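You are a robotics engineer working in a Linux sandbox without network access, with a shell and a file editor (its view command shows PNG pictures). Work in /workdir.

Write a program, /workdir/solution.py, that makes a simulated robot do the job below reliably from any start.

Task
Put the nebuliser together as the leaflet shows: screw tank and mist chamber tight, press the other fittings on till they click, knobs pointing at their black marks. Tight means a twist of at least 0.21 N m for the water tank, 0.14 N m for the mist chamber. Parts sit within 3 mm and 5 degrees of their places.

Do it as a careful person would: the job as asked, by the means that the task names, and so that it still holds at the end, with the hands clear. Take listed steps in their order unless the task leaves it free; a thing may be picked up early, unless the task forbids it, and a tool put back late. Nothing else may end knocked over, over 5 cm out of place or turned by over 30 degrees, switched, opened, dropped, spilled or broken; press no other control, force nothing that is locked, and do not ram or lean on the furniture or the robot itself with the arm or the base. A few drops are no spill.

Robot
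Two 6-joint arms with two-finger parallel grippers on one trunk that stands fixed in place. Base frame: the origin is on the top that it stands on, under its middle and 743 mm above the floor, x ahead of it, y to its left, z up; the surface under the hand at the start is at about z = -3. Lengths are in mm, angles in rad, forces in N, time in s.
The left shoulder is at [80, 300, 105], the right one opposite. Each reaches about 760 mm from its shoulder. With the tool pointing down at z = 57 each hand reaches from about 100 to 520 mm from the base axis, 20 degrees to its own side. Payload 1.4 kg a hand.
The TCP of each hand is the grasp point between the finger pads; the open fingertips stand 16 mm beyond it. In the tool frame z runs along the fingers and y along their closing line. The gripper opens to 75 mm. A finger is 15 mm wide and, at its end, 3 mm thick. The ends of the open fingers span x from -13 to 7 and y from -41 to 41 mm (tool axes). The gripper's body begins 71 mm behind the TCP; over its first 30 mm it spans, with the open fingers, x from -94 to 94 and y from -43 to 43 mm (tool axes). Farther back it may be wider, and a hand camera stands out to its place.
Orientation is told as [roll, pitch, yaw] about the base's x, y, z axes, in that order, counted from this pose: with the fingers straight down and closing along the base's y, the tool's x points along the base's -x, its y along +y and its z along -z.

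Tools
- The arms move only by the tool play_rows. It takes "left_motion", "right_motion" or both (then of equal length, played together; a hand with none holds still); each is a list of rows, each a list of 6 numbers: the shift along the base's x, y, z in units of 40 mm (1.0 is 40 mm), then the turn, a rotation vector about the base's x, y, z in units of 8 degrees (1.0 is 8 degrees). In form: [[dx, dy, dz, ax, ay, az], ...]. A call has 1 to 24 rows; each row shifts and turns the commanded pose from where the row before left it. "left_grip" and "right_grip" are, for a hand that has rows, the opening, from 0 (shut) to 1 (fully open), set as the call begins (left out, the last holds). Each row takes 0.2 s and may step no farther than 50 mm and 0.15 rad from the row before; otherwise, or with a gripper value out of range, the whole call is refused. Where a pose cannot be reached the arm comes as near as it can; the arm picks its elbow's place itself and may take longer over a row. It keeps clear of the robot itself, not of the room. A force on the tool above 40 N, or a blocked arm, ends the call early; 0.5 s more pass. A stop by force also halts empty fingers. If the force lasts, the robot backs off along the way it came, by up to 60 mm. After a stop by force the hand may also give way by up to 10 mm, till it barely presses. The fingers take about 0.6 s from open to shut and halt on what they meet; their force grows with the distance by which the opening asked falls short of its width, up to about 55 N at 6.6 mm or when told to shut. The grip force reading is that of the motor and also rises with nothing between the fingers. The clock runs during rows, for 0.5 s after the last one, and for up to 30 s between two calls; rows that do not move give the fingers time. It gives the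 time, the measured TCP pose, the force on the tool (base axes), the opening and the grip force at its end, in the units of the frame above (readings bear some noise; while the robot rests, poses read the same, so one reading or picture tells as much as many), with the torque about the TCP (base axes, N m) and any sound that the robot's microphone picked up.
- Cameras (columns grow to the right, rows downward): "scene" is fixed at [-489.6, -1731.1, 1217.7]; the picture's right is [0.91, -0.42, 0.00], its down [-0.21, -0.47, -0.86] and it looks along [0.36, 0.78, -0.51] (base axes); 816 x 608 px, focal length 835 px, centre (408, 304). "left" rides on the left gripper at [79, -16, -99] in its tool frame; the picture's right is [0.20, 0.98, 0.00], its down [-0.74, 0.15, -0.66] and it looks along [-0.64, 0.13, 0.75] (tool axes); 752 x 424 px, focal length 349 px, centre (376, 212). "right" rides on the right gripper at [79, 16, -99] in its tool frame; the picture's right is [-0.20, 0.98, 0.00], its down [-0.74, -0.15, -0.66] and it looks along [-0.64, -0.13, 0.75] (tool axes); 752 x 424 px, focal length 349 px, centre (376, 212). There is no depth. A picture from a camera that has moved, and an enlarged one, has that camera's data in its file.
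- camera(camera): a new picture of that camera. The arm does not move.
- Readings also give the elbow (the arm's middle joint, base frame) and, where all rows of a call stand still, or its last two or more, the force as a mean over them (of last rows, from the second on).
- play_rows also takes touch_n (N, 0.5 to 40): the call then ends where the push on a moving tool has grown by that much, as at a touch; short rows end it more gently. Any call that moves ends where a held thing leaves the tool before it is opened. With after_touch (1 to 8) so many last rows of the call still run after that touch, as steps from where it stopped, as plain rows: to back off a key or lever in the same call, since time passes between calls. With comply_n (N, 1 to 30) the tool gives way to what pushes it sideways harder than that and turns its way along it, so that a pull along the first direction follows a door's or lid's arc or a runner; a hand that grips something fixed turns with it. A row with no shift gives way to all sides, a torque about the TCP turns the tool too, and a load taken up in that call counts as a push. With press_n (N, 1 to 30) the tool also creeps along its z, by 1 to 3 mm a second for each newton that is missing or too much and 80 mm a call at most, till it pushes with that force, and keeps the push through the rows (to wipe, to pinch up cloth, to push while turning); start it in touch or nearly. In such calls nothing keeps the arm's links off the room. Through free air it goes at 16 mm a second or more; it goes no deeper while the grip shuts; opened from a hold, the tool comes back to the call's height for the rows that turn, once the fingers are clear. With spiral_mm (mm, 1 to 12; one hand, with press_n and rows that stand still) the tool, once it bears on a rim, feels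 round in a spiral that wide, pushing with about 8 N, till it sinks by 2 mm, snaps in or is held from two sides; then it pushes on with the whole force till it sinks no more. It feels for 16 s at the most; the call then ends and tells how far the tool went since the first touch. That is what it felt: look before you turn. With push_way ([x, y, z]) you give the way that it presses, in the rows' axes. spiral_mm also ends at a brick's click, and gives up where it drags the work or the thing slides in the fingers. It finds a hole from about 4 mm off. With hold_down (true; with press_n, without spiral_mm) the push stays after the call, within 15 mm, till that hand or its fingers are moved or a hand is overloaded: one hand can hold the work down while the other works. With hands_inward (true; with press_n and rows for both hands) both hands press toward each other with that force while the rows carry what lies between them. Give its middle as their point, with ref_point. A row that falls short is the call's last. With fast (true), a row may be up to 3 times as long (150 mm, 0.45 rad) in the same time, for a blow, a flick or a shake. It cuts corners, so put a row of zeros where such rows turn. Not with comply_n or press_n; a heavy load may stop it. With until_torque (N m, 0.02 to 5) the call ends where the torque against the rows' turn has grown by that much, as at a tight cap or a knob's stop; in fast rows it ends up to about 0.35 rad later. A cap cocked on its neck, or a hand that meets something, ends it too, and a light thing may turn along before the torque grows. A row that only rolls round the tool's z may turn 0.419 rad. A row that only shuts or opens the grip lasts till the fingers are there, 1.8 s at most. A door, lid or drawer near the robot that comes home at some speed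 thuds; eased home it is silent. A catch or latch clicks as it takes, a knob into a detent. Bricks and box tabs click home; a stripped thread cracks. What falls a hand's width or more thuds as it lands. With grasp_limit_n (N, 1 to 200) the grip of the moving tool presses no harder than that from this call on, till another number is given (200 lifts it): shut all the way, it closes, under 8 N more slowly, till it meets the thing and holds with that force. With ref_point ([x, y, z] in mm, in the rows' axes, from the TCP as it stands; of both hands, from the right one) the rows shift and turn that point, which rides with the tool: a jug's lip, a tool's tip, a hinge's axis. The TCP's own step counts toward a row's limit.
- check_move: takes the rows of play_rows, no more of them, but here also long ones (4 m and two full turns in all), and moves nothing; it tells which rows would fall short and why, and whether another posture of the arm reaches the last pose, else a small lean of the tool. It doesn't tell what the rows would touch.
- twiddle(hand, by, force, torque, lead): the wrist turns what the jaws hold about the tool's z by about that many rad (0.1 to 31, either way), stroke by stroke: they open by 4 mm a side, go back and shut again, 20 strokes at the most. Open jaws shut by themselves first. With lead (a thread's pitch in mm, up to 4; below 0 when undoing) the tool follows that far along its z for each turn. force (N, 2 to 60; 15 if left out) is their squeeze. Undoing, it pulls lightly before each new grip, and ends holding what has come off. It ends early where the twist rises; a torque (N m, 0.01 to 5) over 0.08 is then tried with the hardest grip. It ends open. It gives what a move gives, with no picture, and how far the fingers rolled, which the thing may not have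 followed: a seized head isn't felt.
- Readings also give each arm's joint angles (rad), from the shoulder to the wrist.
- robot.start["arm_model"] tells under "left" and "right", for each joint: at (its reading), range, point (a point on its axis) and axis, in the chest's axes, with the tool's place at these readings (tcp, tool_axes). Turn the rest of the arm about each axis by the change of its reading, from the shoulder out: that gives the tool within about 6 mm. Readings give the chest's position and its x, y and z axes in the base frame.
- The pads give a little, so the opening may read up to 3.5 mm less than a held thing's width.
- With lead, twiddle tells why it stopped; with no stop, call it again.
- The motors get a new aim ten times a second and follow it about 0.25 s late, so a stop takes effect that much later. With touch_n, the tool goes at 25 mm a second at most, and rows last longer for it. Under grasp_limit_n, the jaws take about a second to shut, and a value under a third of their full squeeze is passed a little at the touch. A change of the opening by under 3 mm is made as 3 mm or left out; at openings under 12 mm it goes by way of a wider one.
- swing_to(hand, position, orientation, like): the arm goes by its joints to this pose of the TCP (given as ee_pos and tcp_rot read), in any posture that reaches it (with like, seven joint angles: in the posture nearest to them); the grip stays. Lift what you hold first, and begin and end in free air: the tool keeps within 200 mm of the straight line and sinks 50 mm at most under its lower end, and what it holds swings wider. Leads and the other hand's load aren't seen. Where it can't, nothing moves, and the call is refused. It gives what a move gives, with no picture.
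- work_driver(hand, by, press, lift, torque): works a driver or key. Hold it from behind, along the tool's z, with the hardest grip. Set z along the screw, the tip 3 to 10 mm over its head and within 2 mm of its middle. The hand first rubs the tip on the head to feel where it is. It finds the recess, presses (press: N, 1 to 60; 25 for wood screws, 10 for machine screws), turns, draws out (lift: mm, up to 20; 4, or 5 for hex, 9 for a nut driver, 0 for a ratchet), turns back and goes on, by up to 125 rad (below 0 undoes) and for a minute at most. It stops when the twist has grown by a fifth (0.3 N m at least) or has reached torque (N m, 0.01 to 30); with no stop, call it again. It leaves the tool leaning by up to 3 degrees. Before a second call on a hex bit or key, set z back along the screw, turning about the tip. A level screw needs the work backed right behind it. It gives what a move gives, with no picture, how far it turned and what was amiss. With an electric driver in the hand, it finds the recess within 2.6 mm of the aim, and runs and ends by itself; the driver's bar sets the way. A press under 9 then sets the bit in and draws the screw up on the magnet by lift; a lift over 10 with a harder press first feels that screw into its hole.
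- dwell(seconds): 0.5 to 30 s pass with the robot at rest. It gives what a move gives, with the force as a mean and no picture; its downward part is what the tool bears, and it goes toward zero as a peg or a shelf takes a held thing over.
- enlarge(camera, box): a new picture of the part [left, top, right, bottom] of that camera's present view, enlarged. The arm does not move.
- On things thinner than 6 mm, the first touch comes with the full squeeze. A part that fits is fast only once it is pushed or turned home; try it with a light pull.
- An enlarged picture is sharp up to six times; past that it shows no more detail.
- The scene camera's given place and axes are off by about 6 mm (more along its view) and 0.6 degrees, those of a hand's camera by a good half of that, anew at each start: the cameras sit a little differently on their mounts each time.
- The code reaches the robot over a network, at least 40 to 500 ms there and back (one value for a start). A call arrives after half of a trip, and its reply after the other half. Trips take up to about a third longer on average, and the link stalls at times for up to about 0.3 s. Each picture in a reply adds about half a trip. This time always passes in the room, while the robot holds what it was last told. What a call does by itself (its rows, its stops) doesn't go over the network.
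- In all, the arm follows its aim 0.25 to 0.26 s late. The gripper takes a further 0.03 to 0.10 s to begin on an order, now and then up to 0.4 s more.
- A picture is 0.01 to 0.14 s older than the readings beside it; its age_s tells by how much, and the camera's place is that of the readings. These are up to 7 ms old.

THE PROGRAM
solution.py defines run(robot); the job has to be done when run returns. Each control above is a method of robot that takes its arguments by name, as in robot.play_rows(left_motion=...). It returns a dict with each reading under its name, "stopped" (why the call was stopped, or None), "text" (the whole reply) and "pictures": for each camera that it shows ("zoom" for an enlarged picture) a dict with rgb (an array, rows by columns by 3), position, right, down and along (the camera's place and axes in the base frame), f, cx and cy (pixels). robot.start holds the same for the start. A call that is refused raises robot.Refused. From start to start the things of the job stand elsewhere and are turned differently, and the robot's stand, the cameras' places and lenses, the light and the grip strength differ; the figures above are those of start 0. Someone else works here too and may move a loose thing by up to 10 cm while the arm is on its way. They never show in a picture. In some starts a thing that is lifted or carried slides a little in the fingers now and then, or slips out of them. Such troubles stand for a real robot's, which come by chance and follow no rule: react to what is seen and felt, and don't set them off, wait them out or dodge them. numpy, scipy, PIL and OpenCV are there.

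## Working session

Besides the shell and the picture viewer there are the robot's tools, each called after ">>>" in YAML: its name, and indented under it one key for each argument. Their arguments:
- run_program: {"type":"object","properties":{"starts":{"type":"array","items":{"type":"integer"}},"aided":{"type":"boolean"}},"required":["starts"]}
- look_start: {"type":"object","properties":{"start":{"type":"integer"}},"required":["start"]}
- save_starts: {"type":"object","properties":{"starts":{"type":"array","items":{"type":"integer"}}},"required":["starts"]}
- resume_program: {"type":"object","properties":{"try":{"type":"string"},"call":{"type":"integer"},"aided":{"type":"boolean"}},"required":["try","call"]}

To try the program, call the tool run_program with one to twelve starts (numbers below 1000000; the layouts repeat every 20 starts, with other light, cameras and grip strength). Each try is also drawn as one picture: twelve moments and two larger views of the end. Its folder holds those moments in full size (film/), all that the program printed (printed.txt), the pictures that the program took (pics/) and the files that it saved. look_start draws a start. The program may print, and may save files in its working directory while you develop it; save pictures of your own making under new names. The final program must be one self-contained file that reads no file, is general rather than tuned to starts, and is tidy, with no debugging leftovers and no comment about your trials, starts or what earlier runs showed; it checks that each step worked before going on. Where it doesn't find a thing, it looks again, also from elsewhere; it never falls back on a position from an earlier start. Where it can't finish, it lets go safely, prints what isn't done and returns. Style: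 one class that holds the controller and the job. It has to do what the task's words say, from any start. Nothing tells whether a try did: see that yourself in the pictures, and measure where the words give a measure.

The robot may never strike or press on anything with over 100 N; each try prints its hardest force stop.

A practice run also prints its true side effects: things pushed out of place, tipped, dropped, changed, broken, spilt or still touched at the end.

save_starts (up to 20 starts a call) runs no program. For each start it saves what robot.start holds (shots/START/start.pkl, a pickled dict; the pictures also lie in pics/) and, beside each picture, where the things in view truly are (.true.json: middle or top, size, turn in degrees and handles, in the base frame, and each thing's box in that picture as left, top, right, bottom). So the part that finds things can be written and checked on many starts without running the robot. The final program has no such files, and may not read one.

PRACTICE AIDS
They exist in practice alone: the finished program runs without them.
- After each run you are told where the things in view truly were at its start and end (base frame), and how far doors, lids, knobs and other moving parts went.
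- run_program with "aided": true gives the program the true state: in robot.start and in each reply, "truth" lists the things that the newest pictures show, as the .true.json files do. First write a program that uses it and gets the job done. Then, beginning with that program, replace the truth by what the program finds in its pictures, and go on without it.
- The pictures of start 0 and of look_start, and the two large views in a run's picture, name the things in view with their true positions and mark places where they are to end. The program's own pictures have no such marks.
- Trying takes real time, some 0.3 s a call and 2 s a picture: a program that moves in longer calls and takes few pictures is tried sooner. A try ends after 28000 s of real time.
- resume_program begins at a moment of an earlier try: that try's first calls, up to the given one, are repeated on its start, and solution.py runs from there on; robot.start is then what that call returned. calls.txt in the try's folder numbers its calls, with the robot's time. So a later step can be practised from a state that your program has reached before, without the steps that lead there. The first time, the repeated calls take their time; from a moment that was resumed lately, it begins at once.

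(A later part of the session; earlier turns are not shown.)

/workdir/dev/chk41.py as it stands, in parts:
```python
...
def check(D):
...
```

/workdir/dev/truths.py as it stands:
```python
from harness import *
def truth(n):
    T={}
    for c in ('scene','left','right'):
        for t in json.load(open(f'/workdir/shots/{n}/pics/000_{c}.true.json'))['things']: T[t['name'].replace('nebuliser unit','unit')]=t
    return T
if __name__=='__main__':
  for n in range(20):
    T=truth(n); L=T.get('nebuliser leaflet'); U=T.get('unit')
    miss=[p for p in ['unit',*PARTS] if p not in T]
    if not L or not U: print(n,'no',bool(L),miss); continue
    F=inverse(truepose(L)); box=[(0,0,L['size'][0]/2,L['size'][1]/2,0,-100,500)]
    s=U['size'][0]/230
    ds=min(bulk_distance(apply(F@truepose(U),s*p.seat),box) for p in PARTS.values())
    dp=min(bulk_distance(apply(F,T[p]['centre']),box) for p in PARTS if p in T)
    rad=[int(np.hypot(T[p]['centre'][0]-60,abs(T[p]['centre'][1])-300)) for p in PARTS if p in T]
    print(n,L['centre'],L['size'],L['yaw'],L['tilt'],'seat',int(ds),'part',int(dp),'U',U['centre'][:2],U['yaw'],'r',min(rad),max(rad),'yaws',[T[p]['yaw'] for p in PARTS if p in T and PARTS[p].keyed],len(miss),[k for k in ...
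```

>>> run_program:
  starts: [120,121,122,123,124,125,126,127,128,129]
  aided: false

```text
start 120: the program ran to its end; ended at 1358 s after 687 calls; force stops 0; side effects: none; picture: runs/044_start120/film.png
truly, at the start (base frame, mm): nebuliser unit middle [307.0, -32.0, 28.0], turned 91.0 degrees; dose cup middle [240.0, 210.0, 18.0], turned -82.0 degrees; mist baffle middle [288.0, 272.0, 26.0], turned -82.0 degrees; air filter middle [261.0, -301.0, 14.0], turned -86.0 degrees; water tank middle [336.0, 330.0, 20.0], turned -82.0 degrees; mist chamber middle [225.0, 320.0, 30.0], turned -82.0 degrees; pleated tube middle [350.0, 225.0, 21.0], turned -82.0 degrees; mouthpiece middle [376.0, -228.0, 16.0], turned -86.0 degrees; filter cover middle [266.0, -231.0, 16.0], turned -86.0 degrees; battery pack middle [393.0, -348.0, 24.0], turned -66.0 degrees; timer knob middle [254.0, -372.0, 10.0], turned -61.0 degrees; mist knob middle [324.0, -365.0, 10.0], turned -121.0 degrees; controls tray middle [321.0, -297.0, 4.0], turned -86.0 degrees; chamber tray middle [288.0, 268.0, 4.0], turned -82.0 degrees; nebuliser leaflet middle [542.0, 16.0, 130.0], turned -87.0 degrees
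truly, at the end (base frame, mm): nebuliser unit middle [315.0, -28.0, 28.0], turned 84.0 degrees; dose cup middle [308.0, -87.0, 76.0], turned -156.0 degrees; mist baffle middle [309.0, -86.0, 86.0], turned -172.0 degrees; water tank middle [308.0, -86.0, 63.0], turned 169.0 degrees; mist chamber middle [308.0, -86.0, 103.0], turned -66.0 degrees; pleated tube middle [308.0, -86.0, 140.0], turned -134.0 degrees; mouthpiece middle [318.0, -88.0, 163.0], turned 83.0 degrees; filter cover middle [288.0, -13.0, 58.0], turned 5.0 degrees; battery pack middle [295.0, 46.0, 67.0], turned 84.0 degrees; timer knob middle [347.0, -20.0, 52.0], turned 83.0 degrees; mist knob middle [354.0, 39.0, 52.0], turned 84.0 degrees; chamber tray middle [288.0, 268.0, 4.0], turned -82.0 degrees; controls tray middle [321.0, -297.0, 4.0], turned -86.0 degrees; nebuliser leaflet middle [542.0, 16.0, 130.0], turned -87.0 degrees

start 121: the program ran to its end; ended at 1171 s after 604 calls; force stops 0; side effects: none; picture: runs/044_start121/film.png
truly, at the start (base frame, mm): nebuliser unit middle [282.0, 45.0, 33.0], turned -2.0 degrees; dose cup middle [266.0, 277.0, 22.0], turned -94.0 degrees; mist baffle middle [332.0, 335.0, 30.0], turned -94.0 degrees; water tank middle [398.0, 388.0, 24.0], turned -94.0 degrees; mist chamber middle [274.0, 402.0, 35.0], turned -94.0 degrees; pleated tube middle [390.0, 269.0, 25.0], turned -94.0 degrees; mouthpiece middle [358.0, -160.0, 18.0], turned -94.0 degrees; filter cover middle [253.0, -148.0, 18.0], turned -94.0 degrees; battery pack middle [359.0, -276.0, 28.0], turned -74.0 degrees; timer knob middle [223.0, -282.0, 11.0], turned -69.0 degrees; mist knob middle [291.0, -284.0, 11.0], turned -129.0 degrees; chamber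 tray middle [332.0, 330.0, 6.0], turned -94.0 degrees; controls tray middle [297.0, -219.0, 4.0], turned -94.0 degrees; nebuliser leaflet middle [552.0, 28.0, 130.0], turned -94.0 degrees
truly, at the end (base frame, mm): nebuliser unit middle [282.0, 45.0, 33.0], turned -2.0 degrees; dose cup middle [216.0, 48.0, 87.0], turned -171.0 degrees; mist baffle middle [215.0, 48.0, 98.0], turned -157.0 degrees; water tank middle [215.0, 48.0, 72.0], turned -137.0 degrees; mist chamber middle [215.0, 48.0, 117.0], turned 11.0 degrees; pleated tube middle [215.0, 48.0, 158.0], turned -141.0 degrees; mouthpiece middle [215.0, 37.0, 185.0], turned -3.0 degrees; filter cover middle [295.0, 76.0, 67.0], turned -104.0 degrees; battery pack middle [362.0, 73.0, 76.0], turned -3.0 degrees; timer knob middle [293.0, 10.0, 60.0], turned -2.0 degrees; mist knob middle [359.0, 7.0, 60.0], turned -3.0 degrees; chamber tray middle [332.0, 330.0, 6.0], turned -94.0 degrees; controls tray middle [297.0, -219.0, 4.0], turned -94.0 degrees; nebuliser leaflet middle [552.0, 28.0, 130.0], turned -94.0 degrees
mouthpiece: the mouthpiece isn't where it was

start 122: the program ran to its end; ended at 1343 s after 685 calls; force stops 0; side effects: none; picture: runs/044_start122/film.png
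truly, at the start (base frame, mm): nebuliser unit middle [258.0, 79.0, 33.0], turned 49.0 degrees; dose cup middle [318.0, 302.0, 21.0], turned -103.0 degrees; mist baffle middle [395.0, 350.0, 29.0], turned -103.0 degrees; air filter middle [216.0, -178.0, 15.0], turned -103.0 degrees; water tank middle [471.0, 394.0, 23.0], turned -103.0 degrees; mist chamber middle [347.0, 427.0, 35.0], turned -103.0 degrees; pleated tube middle [444.0, 273.0, 25.0], turned -103.0 degrees; mouthpiece middle [345.0, -142.0, 18.0], turned -103.0 degrees; filter cover middle [241.0, -113.0, 17.0], turned -103.0 degrees; battery pack middle [327.0, -259.0, 27.0], turned -83.0 degrees; timer knob middle [189.0, -243.0, 10.0], turned -78.0 degrees; mist knob middle [257.0, -256.0, 10.0], turned -138.0 degrees; chamber tray middle [394.0, 345.0, 5.0], turned -103.0 degrees; controls tray middle [274.0, -191.0, 3.0], turned -103.0 degrees; nebuliser leaflet middle [576.0, 44.0, 129.0], turned -102.0 degrees
truly, at the end (base frame, mm): nebuliser unit middle [257.0, 79.0, 33.0], turned 48.0 degrees; dose cup middle [212.0, 28.0, 88.0], turned 130.0 degrees; mist baffle middle [211.0, 29.0, 100.0], turned 124.0 degrees; water tank middle [211.0, 28.0, 73.0], turned -160.0 degrees; mist chamber middle [211.0, 28.0, 119.0], turned -124.0 degrees; pleated tube middle [211.0, 28.0, 162.0], turned -153.0 degrees; mouthpiece middle [220.0, 20.0, 189.0], turned 50.0 degrees; filter cover middle [242.0, 110.0, 67.0], turned -78.0 degrees; battery pack middle [288.0, 161.0, 77.0], turned 48.0 degrees; timer knob middle [293.0, 64.0, 60.0], turned 48.0 degrees; mist knob middle [339.0, 115.0, 60.0], turned 47.0 degrees; chamber tray middle [394.0, 345.0, 5.0], turned -103.0 degrees; controls tray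 middle [274.0, -191.0, 3.0], turned -103.0 degrees; nebuliser leaflet middle [576.0, 44.0, 129.0], turned -102.0 degrees

start 123: the program ran to its end; ended at 1277 s after 670 calls; force stops 0; side effects: none; picture: runs/044_start123/film.png
truly, at the start (base frame, mm): nebuliser unit middle [310.0, 60.0, 26.0], turned -161.0 degrees; dose cup middle [340.0, 268.0, 15.0], turned -105.0 degrees; mist baffle middle [413.0, 311.0, 23.0], turned -105.0 degrees; air filter middle [215.0, -211.0, 10.0], turned -105.0 degrees; water tank middle [484.0, 349.0, 17.0], turned -105.0 degrees; mist chamber middle [370.0, 384.0, 28.0], turned -105.0 degrees; pleated tube middle [455.0, 238.0, 19.0], turned -105.0 degrees; mouthpiece middle [345.0, -179.0, 13.0], turned -105.0 degrees; filter cover middle [242.0, -147.0, 12.0], turned -105.0 degrees; battery pack middle [324.0, -295.0, 21.0], turned -85.0 degrees; mist knob middle [254.0, -290.0, 5.0], turned -140.0 degrees; chamber tray middle [411.0, 306.0, 0.0], turned -105.0 degrees; controls tray middle [273.0, -226.0, -1.0], turned -105.0 degrees; nebuliser leaflet middle [581.0, 22.0, 125.0], turned -105.0 degrees
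truly, at the end (base frame, mm): nebuliser unit middle [311.0, 61.0, 26.0], turned -161.0 degrees; dose cup middle [370.0, 82.0, 78.0], turned -138.0 degrees; mist baffle middle [369.0, 83.0, 88.0], turned -138.0 degrees; water tank middle [371.0, 82.0, 64.0], turned 154.0 degrees; mist chamber middle [371.0, 82.0, 107.0], turned 107.0 degrees; pleated tube middle [371.0, 82.0, 146.0], turned -134.0 degrees; mouthpiece middle [367.0, 92.0, 171.0], turned -161.0 degrees; filter cover middle [309.0, 29.0, 59.0], turned -78.0 degrees; battery pack middle [249.0, 8.0, 68.0], turned -160.0 degrees; timer knob middle [288.0, 89.0, 52.0], turned -161.0 degrees; mist knob middle [228.0, 68.0, 52.0], turned -161.0 degrees; chamber tray middle [412.0, 306.0, 0.0], turned -105.0 degrees; controls tray middle [273.0, -226.0, -1.0], turned -105.0 degrees
air filter: the right arm was stopped (stopped in row 7 (right hand): the held thing left the tool; the commanded pose is now the measured one)

start 124: the program ran to its end; ended at 1379 s after 629 calls; force stops 0; side effects: none; picture: runs/044_start124/film.png
truly, at the start (base frame, mm): nebuliser unit middle [309.0, 30.0, 30.0], turned -15.0 degrees; dose cup middle [251.0, 252.0, 19.0], turned -87.0 degrees; mist baffle middle [307.0, 314.0, 27.0], turned -87.0 degrees; air filter middle [289.0, -255.0, 14.0], turned -86.0 degrees; water tank middle [364.0, 371.0, 21.0], turned -87.0 degrees; mist chamber middle [245.0, 371.0, 32.0], turned -87.0 degrees; pleated tube middle [370.0, 257.0, 22.0], turned -87.0 degrees; mouthpiece middle [408.0, -178.0, 16.0], turned -86.0 degrees; filter cover middle [294.0, -182.0, 16.0], turned -86.0 degrees; battery pack middle [426.0, -302.0, 25.0], turned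 -66.0 degrees; timer knob middle [282.0, -329.0, 9.0], turned -61.0 degrees; mist knob middle [355.0, -321.0, 9.0], turned -121.0 degrees; controls tray middle [351.0, -251.0, 2.0], turned -86.0 degrees; chamber tray middle [308.0, 309.0, 4.0], turned -87.0 degrees; nebuliser leaflet middle [569.0, 42.0, 129.0], turned -86.0 degrees
truly, at the end (base frame, mm): nebuliser unit middle [237.0, 60.0, 30.0], turned -14.0 degrees; dose cup middle [175.0, 75.0, 81.0], turned -167.0 degrees; mist baffle middle [175.0, 75.0, 92.0], turned -174.0 degrees; water tank middle [175.0, 75.0, 67.0], turned 155.0 degrees; mist chamber middle [175.0, 75.0, 110.0], turned -118.0 degrees; pleated tube middle [175.0, 75.0, 149.0], turned -147.0 degrees; mouthpiece middle [173.0, 65.0, 174.0], turned -14.0 degrees; filter cover middle [255.0, 86.0, 62.0], turned -108.0 degrees; battery pack middle [317.0, 71.0, 72.0], turned -14.0 degrees; timer knob middle [240.0, 24.0, 55.0], turned -13.0 degrees; mist knob middle [302.0, 9.0, 55.0], turned -14.0 degrees; chamber tray middle [308.0, 309.0, 4.0], turned -87.0 degrees; controls tray middle [351.0, -251.0, 2.0], turned -86.0 degrees; nebuliser leaflet middle [569.0, 42.0, 129.0], turned -86.0 degrees

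start 125: the program ran to its end; ended at 1368 s after 655 calls; force stops 0; side effects: none; picture: runs/044_start125/film.png
truly, at the start (base frame, mm): nebuliser unit middle [287.0, 173.0, 27.0], turned 101.0 degrees; dose cup middle [174.0, 358.0, 15.0], turned -76.0 degrees; air filter middle [296.0, -118.0, 9.0], turned -76.0 degrees; water tank middle [267.0, 508.0, 17.0], turned -76.0 degrees; mist chamber middle [143.0, 481.0, 29.0], turned -76.0 degrees; pleated tube middle [297.0, 390.0, 19.0], turned -76.0 degrees; mouthpiece middle [402.0, -19.0, 12.0], turned -76.0 degrees; filter cover middle [288.0, -43.0, 12.0], turned -76.0 degrees; battery pack middle [443.0, -141.0, 21.0], turned -56.0 degrees; timer knob middle [303.0, -194.0, 4.0], turned -51.0 degrees; mist knob middle [374.0, -173.0, 4.0], turned -111.0 degrees; nebuliser leaflet middle [522.0, 224.0, 123.0], turned -76.0 degrees; controls tray middle [358.0, -102.0, -3.0], turned -76.0 degrees; chamber tray middle [221.0, 431.0, -1.0], turned -76.0 degrees
truly, at the end (base frame, mm): nebuliser unit middle [287.0, 173.0, 27.0], turned 101.0 degrees; dose cup middle [299.0, 107.0, 81.0], turned -179.0 degrees; mist baffle middle [298.0, 107.0, 93.0], turned 176.0 degrees; water tank middle [299.0, 106.0, 66.0], turned 150.0 degrees; mist chamber middle [299.0, 106.0, 112.0], turned -149.0 degrees; pleated tube middle [299.0, 106.0, 154.0], turned -147.0 degrees; mouthpiece middle [310.0, 109.0, 181.0], turned 102.0 degrees; filter cover middle [253.0, 179.0, 61.0], turned -72.0 degrees; battery pack middle [241.0, 246.0, 71.0], turned 101.0 degrees; timer knob middle [320.0, 192.0, 54.0], turned 100.0 degrees; mist knob middle [307.0, 259.0, 54.0], turned 101.0 degrees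; chamber tray middle [221.0, 431.0, -1.0], turned -76.0 degrees; nebuliser leaflet middle [522.0, 224.0, 123.0], turned -76.0 degrees; controls tray middle [358.0, -102.0, -3.0], turned -76.0 degrees

start 126: the program ran to its end; ended at 1449 s after 760 calls; force stops 0; side effects: none; picture: runs/044_start126/film.png
truly, at the start (base frame, mm): nebuliser unit middle [326.0, -35.0, 31.0], turned -180.0 degrees; dose cup middle [243.0, 196.0, 19.0], turned -77.0 degrees; mist baffle middle [291.0, 271.0, 28.0], turned -77.0 degrees; air filter middle [349.0, -285.0, 14.0], turned -77.0 degrees; water tank middle [340.0, 341.0, 21.0], turned -77.0 degrees; mist chamber middle [216.0, 319.0, 33.0], turned -77.0 degrees; pleated tube middle [366.0, 223.0, 23.0], turned -77.0 degrees; mouthpiece middle [459.0, -189.0, 16.0], turned -77.0 degrees; filter cover middle [343.0, -209.0, 16.0], turned -77.0 degrees; battery pack middle [496.0, -313.0, 26.0], turned -57.0 degrees; timer knob middle [353.0, -361.0, 9.0], turned -52.0 degrees; mist knob middle [426.0, -343.0, 9.0], turned -112.0 degrees; controls tray middle [412.0, -271.0, 2.0], turned -77.0 degrees; chamber tray middle [292.0, 266.0, 3.0], turned -77.0 degrees; nebuliser leaflet middle [586.0, 50.0, 128.0], turned -77.0 degrees
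truly, at the end (base frame, mm): nebuliser unit middle [328.0, -30.0, 31.0], turned 177.0 degrees; dose cup middle [395.0, -33.0, 85.0], turned -132.0 degrees; mist baffle middle [395.0, -33.0, 96.0], turned -150.0 degrees; water tank middle [395.0, -34.0, 70.0], turned 160.0 degrees; mist chamber middle [395.0, -34.0, 115.0], turned 141.0 degrees; pleated tube middle [395.0, -34.0, 157.0], turned -110.0 degrees; mouthpiece middle [396.0, -22.0, 184.0], turned 177.0 degrees; filter cover middle [314.0, -61.0, 65.0], turned -73.0 degrees; battery pack middle [247.0, -58.0, 74.0], turned 177.0 degrees; timer knob middle [317.0, 6.0, 58.0], turned 177.0 degrees; mist knob middle [250.0, 9.0, 58.0], turned 178.0 degrees; chamber tray middle [292.0, 266.0, 3.0], turned -77.0 degrees; controls tray middle [412.0, -271.0, 2.0], turned -77.0 degrees; nebuliser leaflet middle [586.0, 50.0, 128.0], turned -77.0 degrees

start 127: the program ran to its end; ended at 1224 s after 630 calls; force stops 0; side effects: none; picture: runs/044_start127/film.png
truly, at the start (base frame, mm): nebuliser unit middle [252.0, 5.0, 32.0], turned -39.0 degrees; dose cup middle [280.0, 225.0, 21.0], turned -96.0 degrees; mist baffle middle [347.0, 279.0, 29.0], turned -96.0 degrees; water tank middle [413.0, 327.0, 23.0], turned -96.0 degrees; mist chamber middle [293.0, 346.0, 34.0], turned -96.0 degrees; pleated tube middle [400.0, 212.0, 25.0], turned -96.0 degrees; mouthpiece middle [352.0, -215.0, 18.0], turned -96.0 degrees; filter cover middle [244.0, -198.0, 18.0], turned -96.0 degrees; battery pack middle [347.0, -335.0, 27.0], turned -76.0 degrees; timer knob middle [206.0, -335.0, 11.0], turned -71.0 degrees; mist knob middle [276.0, -340.0, 11.0], turned -131.0 degrees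; chamber tray middle [346.0, 274.0, 6.0], turned -96.0 degrees; controls tray middle [286.0, -273.0, 5.0], turned -96.0 degrees; nebuliser leaflet middle [554.0, -26.0, 130.0], turned -96.0 degrees
truly, at the end (base frame, mm): nebuliser unit middle [314.0, -13.0, 32.0], turned -44.0 degrees; dose cup middle [268.0, 32.0, 84.0], turned -156.0 degrees; mist baffle middle [267.0, 33.0, 95.0], turned -156.0 degrees; water tank middle [267.0, 32.0, 70.0], turned -96.0 degrees; mist chamber middle [267.0, 32.0, 114.0], turned -106.0 degrees; pleated tube middle [267.0, 32.0, 153.0], turned -130.0 degrees; mouthpiece middle [260.0, 24.0, 179.0], turned -44.0 degrees; filter cover middle [344.0, 1.0, 65.0], turned -126.0 degrees; battery pack middle [391.0, -44.0, 74.0], turned -44.0 degrees; timer knob middle [299.0, -46.0, 58.0], turned -44.0 degrees; mist knob middle [346.0, -91.0, 58.0], turned -44.0 degrees; controls tray middle [286.0, -273.0, 5.0], turned -96.0 degrees; chamber tray middle [346.0, 274.0, 6.0], turned -96.0 degrees; nebuliser leaflet middle [554.0, -26.0, 130.0], turned -96.0 degrees

start 128: the program ran to its end; ended at 1428 s after 644 calls; force stops 0; side effects: none; picture: runs/044_start128/film.png
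truly, at the start (base frame, mm): nebuliser unit middle [323.0, 77.0, 32.0], turned 72.0 degrees; dose cup middle [267.0, 294.0, 21.0], turned -91.0 degrees; mist baffle middle [328.0, 354.0, 29.0], turned -91.0 degrees; water tank middle [390.0, 408.0, 23.0], turned -91.0 degrees; mist chamber middle [269.0, 415.0, 34.0], turned -91.0 degrees; pleated tube middle [388.0, 292.0, 24.0], turned -91.0 degrees; mouthpiece middle [382.0, -136.0, 18.0], turned -91.0 degrees; filter cover middle [271.0, -129.0, 18.0], turned -91.0 degrees; battery pack middle [390.0, -258.0, 27.0], turned -71.0 degrees; timer knob middle [247.0, -272.0, 11.0], turned -66.0 degrees; mist knob middle [318.0, -271.0, 11.0], turned -126.0 degrees; chamber tray middle [328.0, 349.0, 6.0], turned -91.0 degrees; controls tray middle [321.0, -201.0, 4.0], turned -91.0 degrees; nebuliser leaflet middle [564.0, 71.0, 130.0], turned -91.0 degrees
truly, at the end (base frame, mm): nebuliser unit middle [322.0, 77.0, 32.0], turned 72.0 degrees; dose cup middle [302.0, 16.0, 84.0], turned 179.0 degrees; mist baffle middle [301.0, 16.0, 95.0], turned -163.0 degrees; water tank middle [302.0, 16.0, 70.0], turned -155.0 degrees; mist chamber middle [302.0, 16.0, 113.0], turned 15.0 degrees; pleated tube middle [302.0, 16.0, 153.0], turned -139.0 degrees; mouthpiece middle [312.0, 13.0, 179.0], turned 72.0 degrees; filter cover middle [297.0, 98.0, 64.0], turned -50.0 degrees; battery pack middle [318.0, 160.0, 74.0], turned 72.0 degrees; timer knob middle [359.0, 78.0, 58.0], turned 72.0 degrees; mist knob middle [379.0, 139.0, 58.0], turned 72.0 degrees; chamber tray middle [329.0, 349.0, 6.0], turned -91.0 degrees; controls tray middle [321.0, -201.0, 4.0], turned -91.0 degrees; nebuliser leaflet middle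 [564.0, 71.0, 130.0], turned -91.0 degrees
mist knob: the mist knob isn't where it was

start 129: the program ran to its end; ended at 1232 s after 617 calls; force stops 0; side effects: none; picture: runs/044_start129/film.png
truly, at the start (base frame, mm): nebuliser unit middle [323.0, 18.0, 33.0], turned -2.0 degrees; dose cup middle [317.0, 298.0, 22.0], turned -97.0 degrees; mist baffle middle [384.0, 350.0, 30.0], turned -97.0 degrees; air filter middle [237.0, -211.0, 17.0], turned -97.0 degrees; water tank middle [450.0, 396.0, 24.0], turned -97.0 degrees; mist chamber middle [332.0, 416.0, 35.0], turned -97.0 degrees; pleated tube middle [435.0, 283.0, 25.0], turned -97.0 degrees; mouthpiece middle [367.0, -160.0, 19.0], turned -97.0 degrees; filter cover middle [256.0, -141.0, 19.0], turned -97.0 degrees; battery pack middle [361.0, -283.0, 28.0], turned -77.0 degrees; mist knob middle [288.0, -288.0, 12.0], turned -132.0 degrees; chamber tray middle [383.0, 345.0, 7.0], turned -97.0 degrees; controls tray middle [298.0, -219.0, 6.0], turned -97.0 degrees; nebuliser leaflet middle [583.0, 96.0, 132.0], turned -99.0 degrees
truly, at the end (base frame, mm): nebuliser unit middle [322.0, 18.0, 33.0], turned -3.0 degrees; dose cup middle [259.0, 22.0, 84.0], turned -166.0 degrees; mist baffle middle [258.0, 23.0, 95.0], turned -160.0 degrees; water tank middle [259.0, 22.0, 70.0], turned 168.0 degrees; mist chamber middle [259.0, 22.0, 113.0], turned -56.0 degrees; pleated tube middle [259.0, 22.0, 152.0], turned -145.0 degrees; mouthpiece middle [259.0, 11.0, 177.0], turned -3.0 degrees; filter cover middle [336.0, 47.0, 65.0], turned -47.0 degrees; battery pack middle [399.0, 44.0, 74.0], turned -4.0 degrees; timer knob middle [332.0, -16.0, 58.0],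 turned -3.0 degrees; mist knob middle [396.0, -20.0, 58.0], turned -3.0 degrees; controls tray middle [298.0, -219.0, 6.0], turned -97.0 degrees; chamber tray middle [383.0, 345.0, 7.0], turned -97.0 degrees; nebuliser leaflet middle [583.0, 96.0, 132.0], turned -99.0 degrees
```

```bash
cd /workdir; cmp solution.py old/solution_044.py && echo same
cat > dev/chk44.py <<'E'
from chk41 import check
check({120:"315 -28 28 84|cup 308 -87 76|baffle 309 -86 86|tank 308 -86 63|chamber 308 -86 103|tube 308 -86 140|mouthpiece 318 -88 163 83|cover 288 -13 58|battery 295 46 67 84|timer 347 -20 52 83|mist_knob 354 39 52 84",
121:"282 45 33 -2|cup 216 48 87|baffle 215 48 98|tank 215 48 72|chamber 215 48 117|tube 215 48 158|mouthpiece 215 37 185 -3|cover 295 76 67|battery 362 73 76 -3|timer 293 10 60 -2|mist_knob 359 7 60 -3",
122:"257 79 33 48|cup 212 28 88|baffle 211 29 100|tank 211 28 73|chamber 211 28 119|tube 211 28 162|mouthpiece 220 20 189 50|cover 242 110 67|battery 288 161 77 48|timer 293 64 60 48|mist_knob 339 115 60 47",
123:"311 61 26 -161|cup 370 82 78|baffle 369 83 88|tank 371 82 64|chamber 371 82 107|tube 371 82 146|mouthpiece 367 92 171 -161|cover 309 29 59|battery 249 8 68 -160|timer 288 89 52 -161|mist_knob 228 68 52 -161",
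124:"237 60 30 -14|cup 175 75 81|baffle 175 75 92|tank 175 75 67|chamber 175 75 110|tube 175 75 149|mouthpiece 173 65 174 -14|cover 255 86 62|battery 317 71 72 -14|timer 240 24 55 -13|mist_knob 302 9 55 -14",
125:"287 173 27 101|cup 299 107 81|baffle 298 107 93|tank 299 106 66|chamber 299 106 112|tube 299 106 154|mouthpiece 310 109 181 102|cover 253 179 61|battery 241 246 71 101|timer 320 192 54 100|mist_knob 307 259 54 101",
126:"328 -30 31 177|cup 395 -33 85|baffle 395 -33 96|tank 395 -34 70|chamber 395 -34 115|tube 395 -34 157|mouthpiece 396 -22 184 177|cover 314 -61 65|battery 247 -58 74 177|timer 317 6 58 177|mist_knob 250 9 58 178",
127:"314 -13 32 -44|cup 268 32 84|baffle 267 33 95|tank 267 32 70|chamber 267 32 114|tube 267 32 153|mouthpiece 260 24 179 -44|cover 344 1 65|battery 391 -44 74 -44|timer 299 -46 58 -44|mist_knob 346 -91 58 -44",
128:"322 77 32 72|cup 302 16 84|baffle 301 16 95|tank 302 16 70|chamber 302 16 113|tube 302 16 153|mouthpiece 312 13 179 72|cover 297 98 64|battery 318 160 74 72|timer 359 78 58 72|mist_knob 379 139 58 72",
129:"322 18 33 -3|cup 259 22 84|baffle 258 23 95|tank 259 22 70|chamber 259 22 113|tube 259 22 152|mouthpiece 259 11 177 -3|cover 336 47 65|battery 399 44 74 -4|timer 332 -16 58 -3|mist_knob 396 -20 58 -3"})
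E
cd dev; OMP_NUM_THREADS=1 python chk44.py; cd ..; for s in runs/044_*; do echo $s: $(cat $s/printed.txt | cut -c1-200); done; ls runs/044_start123 runs/044_start123/film; cat dev/sh.py
```

```text
same
120 worst mm 1.5 (mist chamber) worst deg 1.0
121 worst mm 1.3 (dose cup) worst deg 1.0
122 worst mm 1.2 (mouthpiece) worst deg 2.0
123 worst mm 2.6 (mist baffle) worst deg 1.0
124 worst mm 1.4 (battery pack) worst deg 1.0
125 worst mm 2.0 (mist baffle) worst deg 1.0
126 worst mm 1.0 (mist knob) worst deg 1.0
127 worst mm 1.4 (mist chamber) worst deg 0
128 worst mm 1.5 (battery pack) worst deg 0
129 worst mm 1.9 (mist baffle) worst deg 1.0
runs/044_start120:
runs/044_start121: mouthpiece: the mouthpiece isn't where it was
runs/044_start122:
runs/044_start123: air filter: the right arm was stopped (stopped in row 7 (right hand): the held thing left the tool; the commanded pose is now the measured one)
runs/044_start124:
runs/044_start125:
runs/044_start126:
runs/044_start127:
runs/044_start128: mist knob: the mist knob isn't where it was
runs/044_start129:
runs/044_start123:
calls.txt
film
film.png
pics
printed.txt
solution.py

runs/044_start123/film:
00_0s.png
01_47s.png
02_100s.png
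03_147s.png
04_212s.png
05_301s.png
06_462s.png
07_641s.png
08_792s.png
09_927s.png
10_1142s.png
11_1277s.png
import sys,glob,cv2,numpy as np
run=sys.argv[1]; ims=[]
for n in sys.argv[2:]:
    f=glob.glob(f'/workdir/runs/{run}/pics/{int(n):03d}_*.png')[0]
    im=cv2.resize(cv2.imread(f),(500,282),interpolation=cv2.INTER_AREA); im=(255*np.clip(im/200,0,1)**.7).astype(np.uint8); cv2.putText(im,f.split("/")[-1],(8,24),0,0.6,(0,255,255),2); ims.append(im)
while len(ims)%3: ims.append(0*ims[0])
cv2.imwrite('/tmp/sh.png',np.vstack([np.hstack(ims[i:i+3]) for i in range(0,len(ims),3)]))
```

View /workdir/runs/044_start123/film.png

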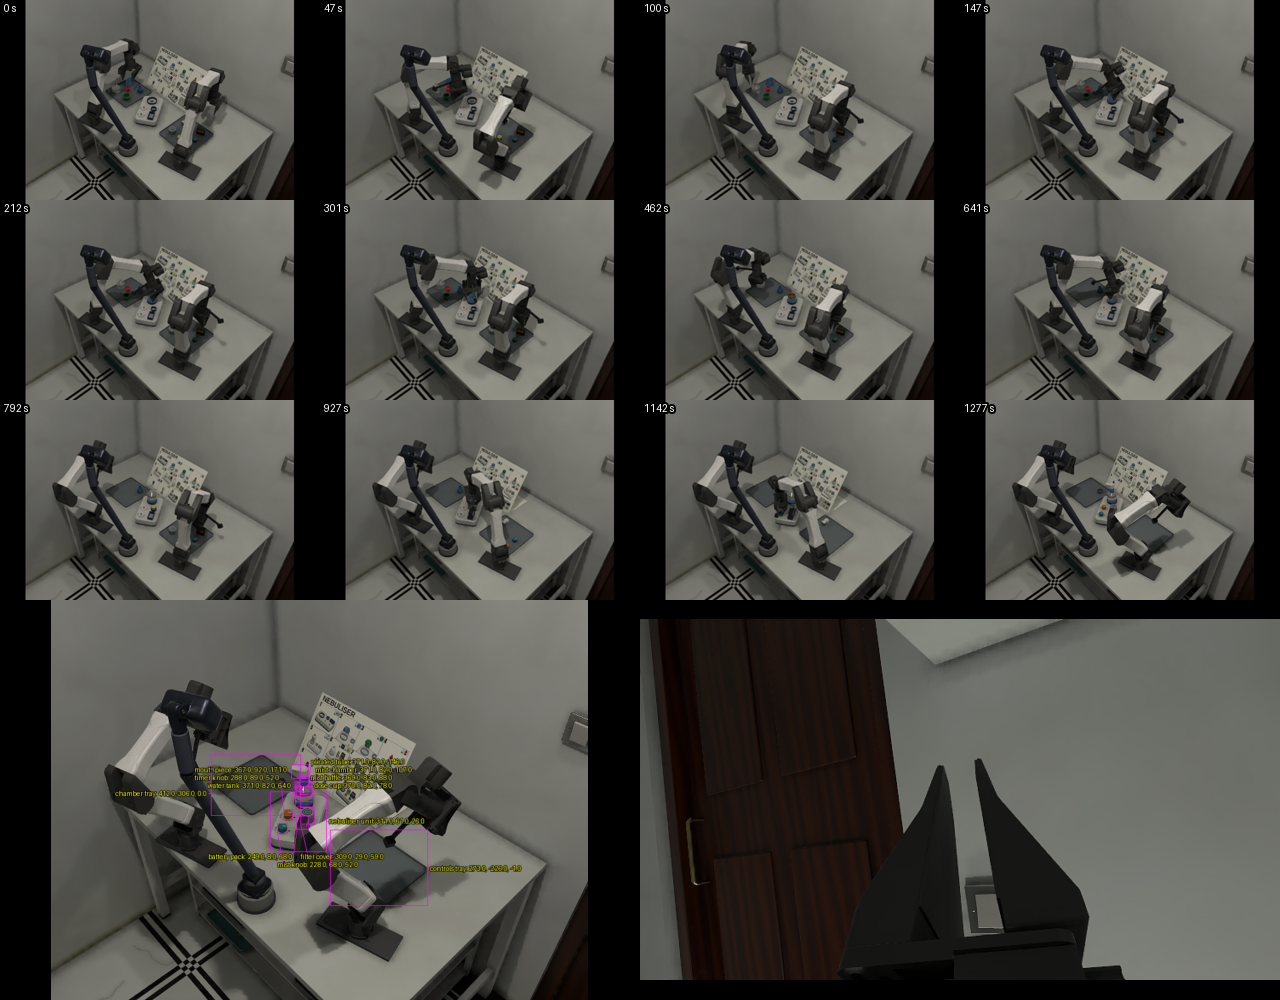

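```bash
cd /workdir; tail -14 runs/044_start123/calls.txt | cut -c1-700
```

```text
657 1255.3 s play_rows
658 1255.4 s enlarge
659 1257.9 s play_rows
660 1260.0 s play_rows
661 1262.2 s play_rows
662 1264.3 s play_rows
663 1265.7 s play_rows
664 1267.2 s play_rows
665 1269.2 s play_rows
666 1270.1 s play_rows
667 1270.9 s swing_to
668 1271.8 s play_rows
669 1272.6 s swing_to
670 1276.5 s play_rows
```

View /workdir/runs/044_start123/film/11_1277s.png

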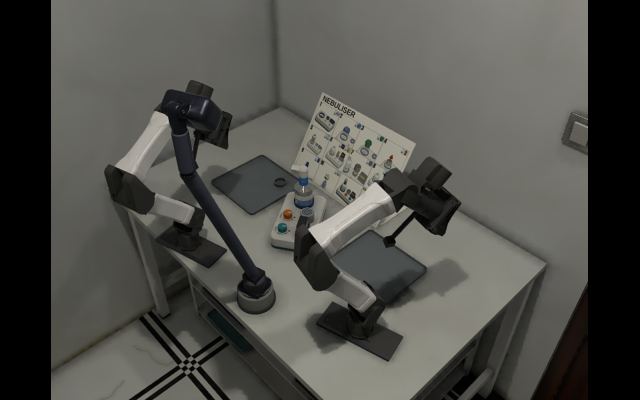

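```bash
cd /workdir; python - <<'E'
import glob,cv2,numpy as np
ims=[]
for s in range(120,130):
    f=sorted(glob.glob(f'runs/044_start{s}/film/*.png'))[-1]
    im=cv2.imread(f)[40:380,70:520]; im=(255*np.clip(im/200,0,1)**.8).astype(np.uint8); cv2.putText(im,str(s),(8,24),0,0.7,(0,255,255),2); ims.append(im)
ims+=[0*ims[0]]*2
cv2.imwrite('/tmp/ends.png',np.vstack([np.hstack(ims[i:i+4]) for i in range(0,12,4)]))
E
```

```text
(no output)
```

View /tmp/ends.png

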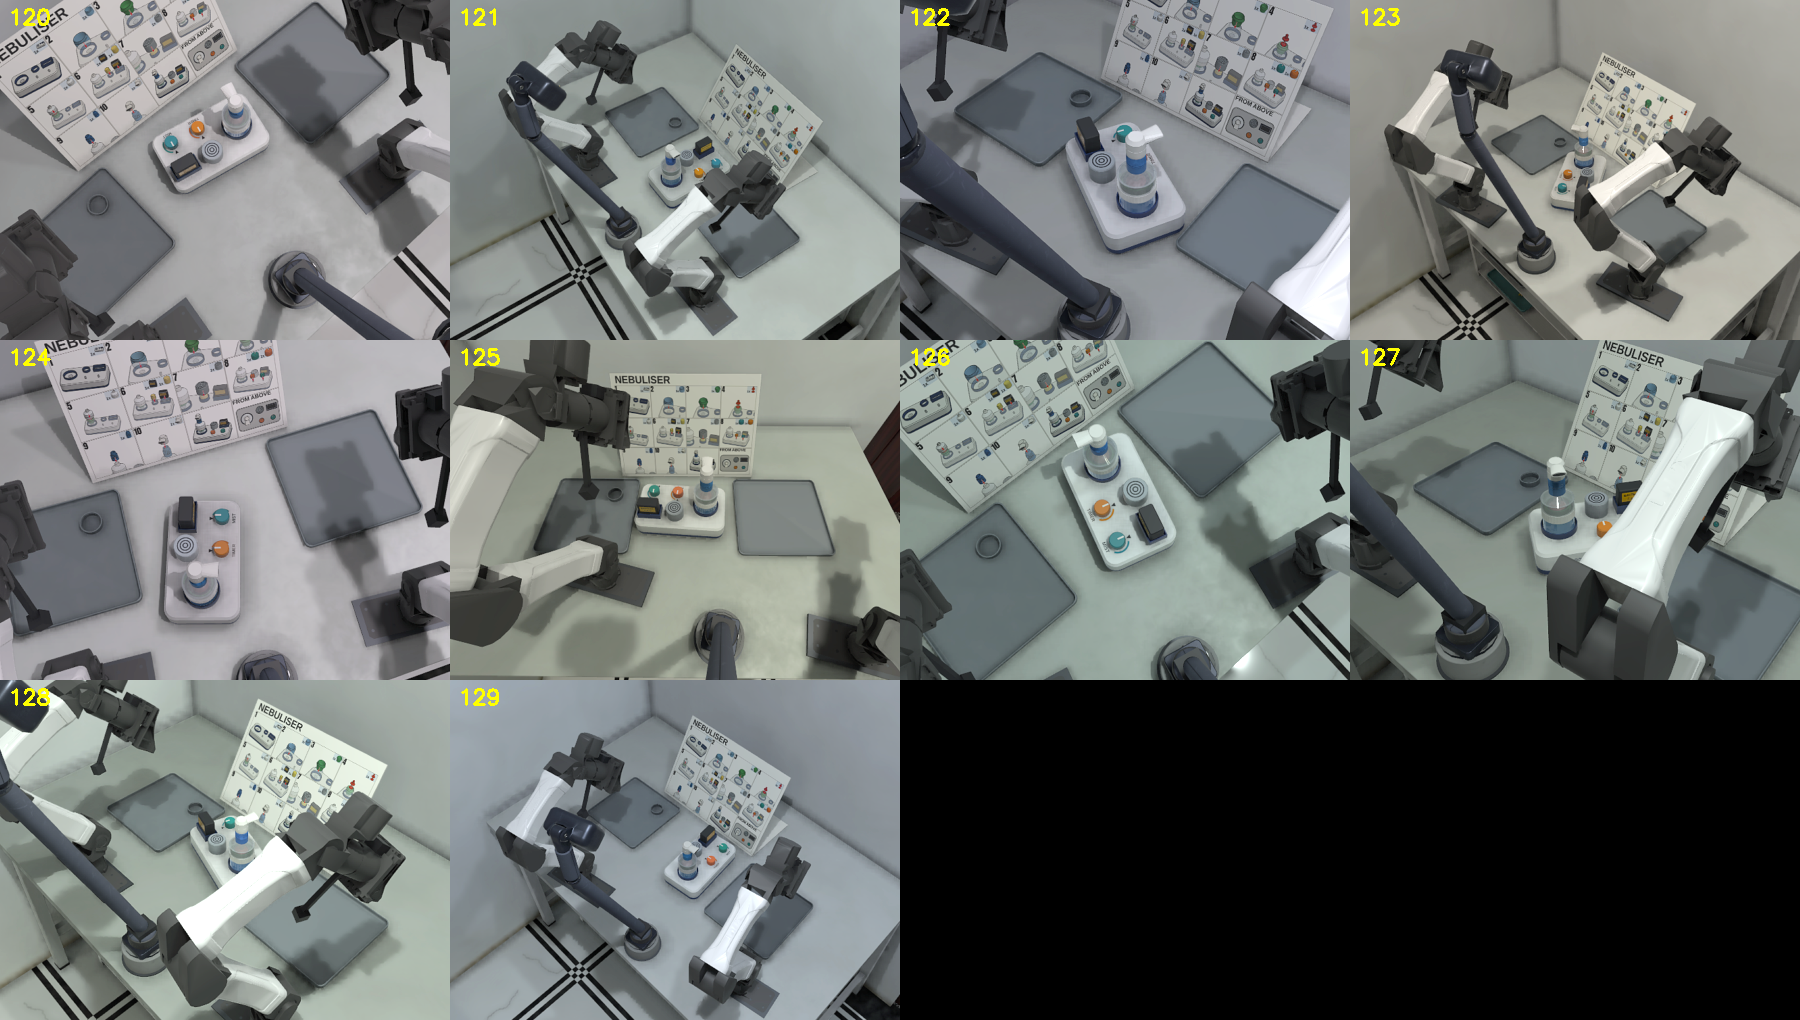

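```bash
cd /workdir; python - <<'E'
import glob,cv2,numpy as np
rows=[]
for s in (124,127):
    ims=[]
    for f in sorted(glob.glob(f'runs/044_start{s}/film/*.png'))[:4]:
        im=cv2.imread(f)[40:380,70:520].copy(); cv2.putText(im,f'{s} '+f.split('/')[-1],(8,24),0,0.7,(0,255,255),2); ims.append(im)
    rows.append(np.hstack(ims))
cv2.imwrite('/tmp/ends.png',np.vstack(rows))
E
for s in 124 127; do grep -n -m1 enlarge runs/044_start$s/calls.txt; done
```

```text
47:47 104.2 s enlarge
44:44 89.9 s enlarge
```

View /tmp/ends.png

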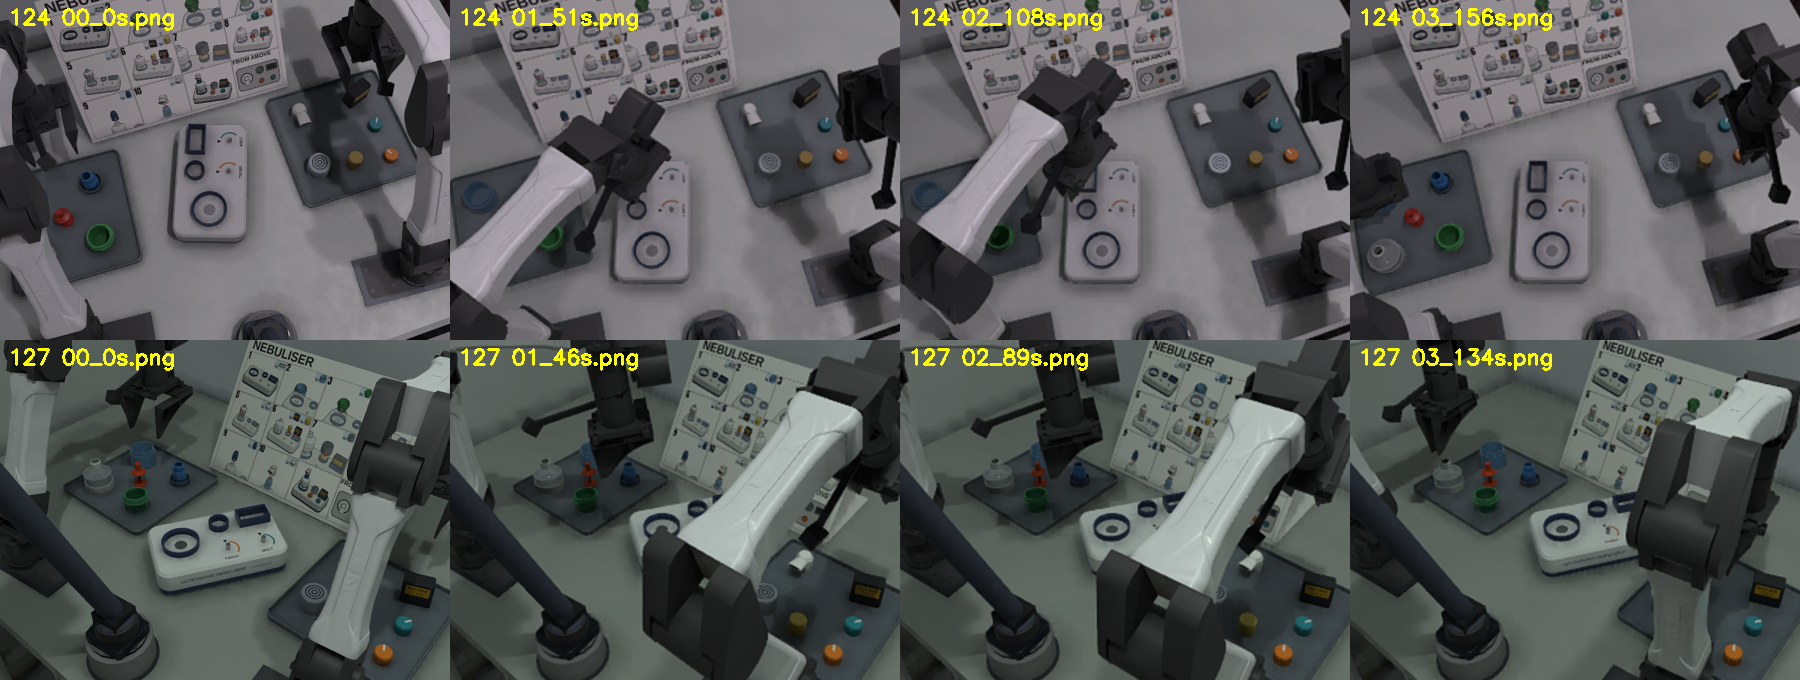

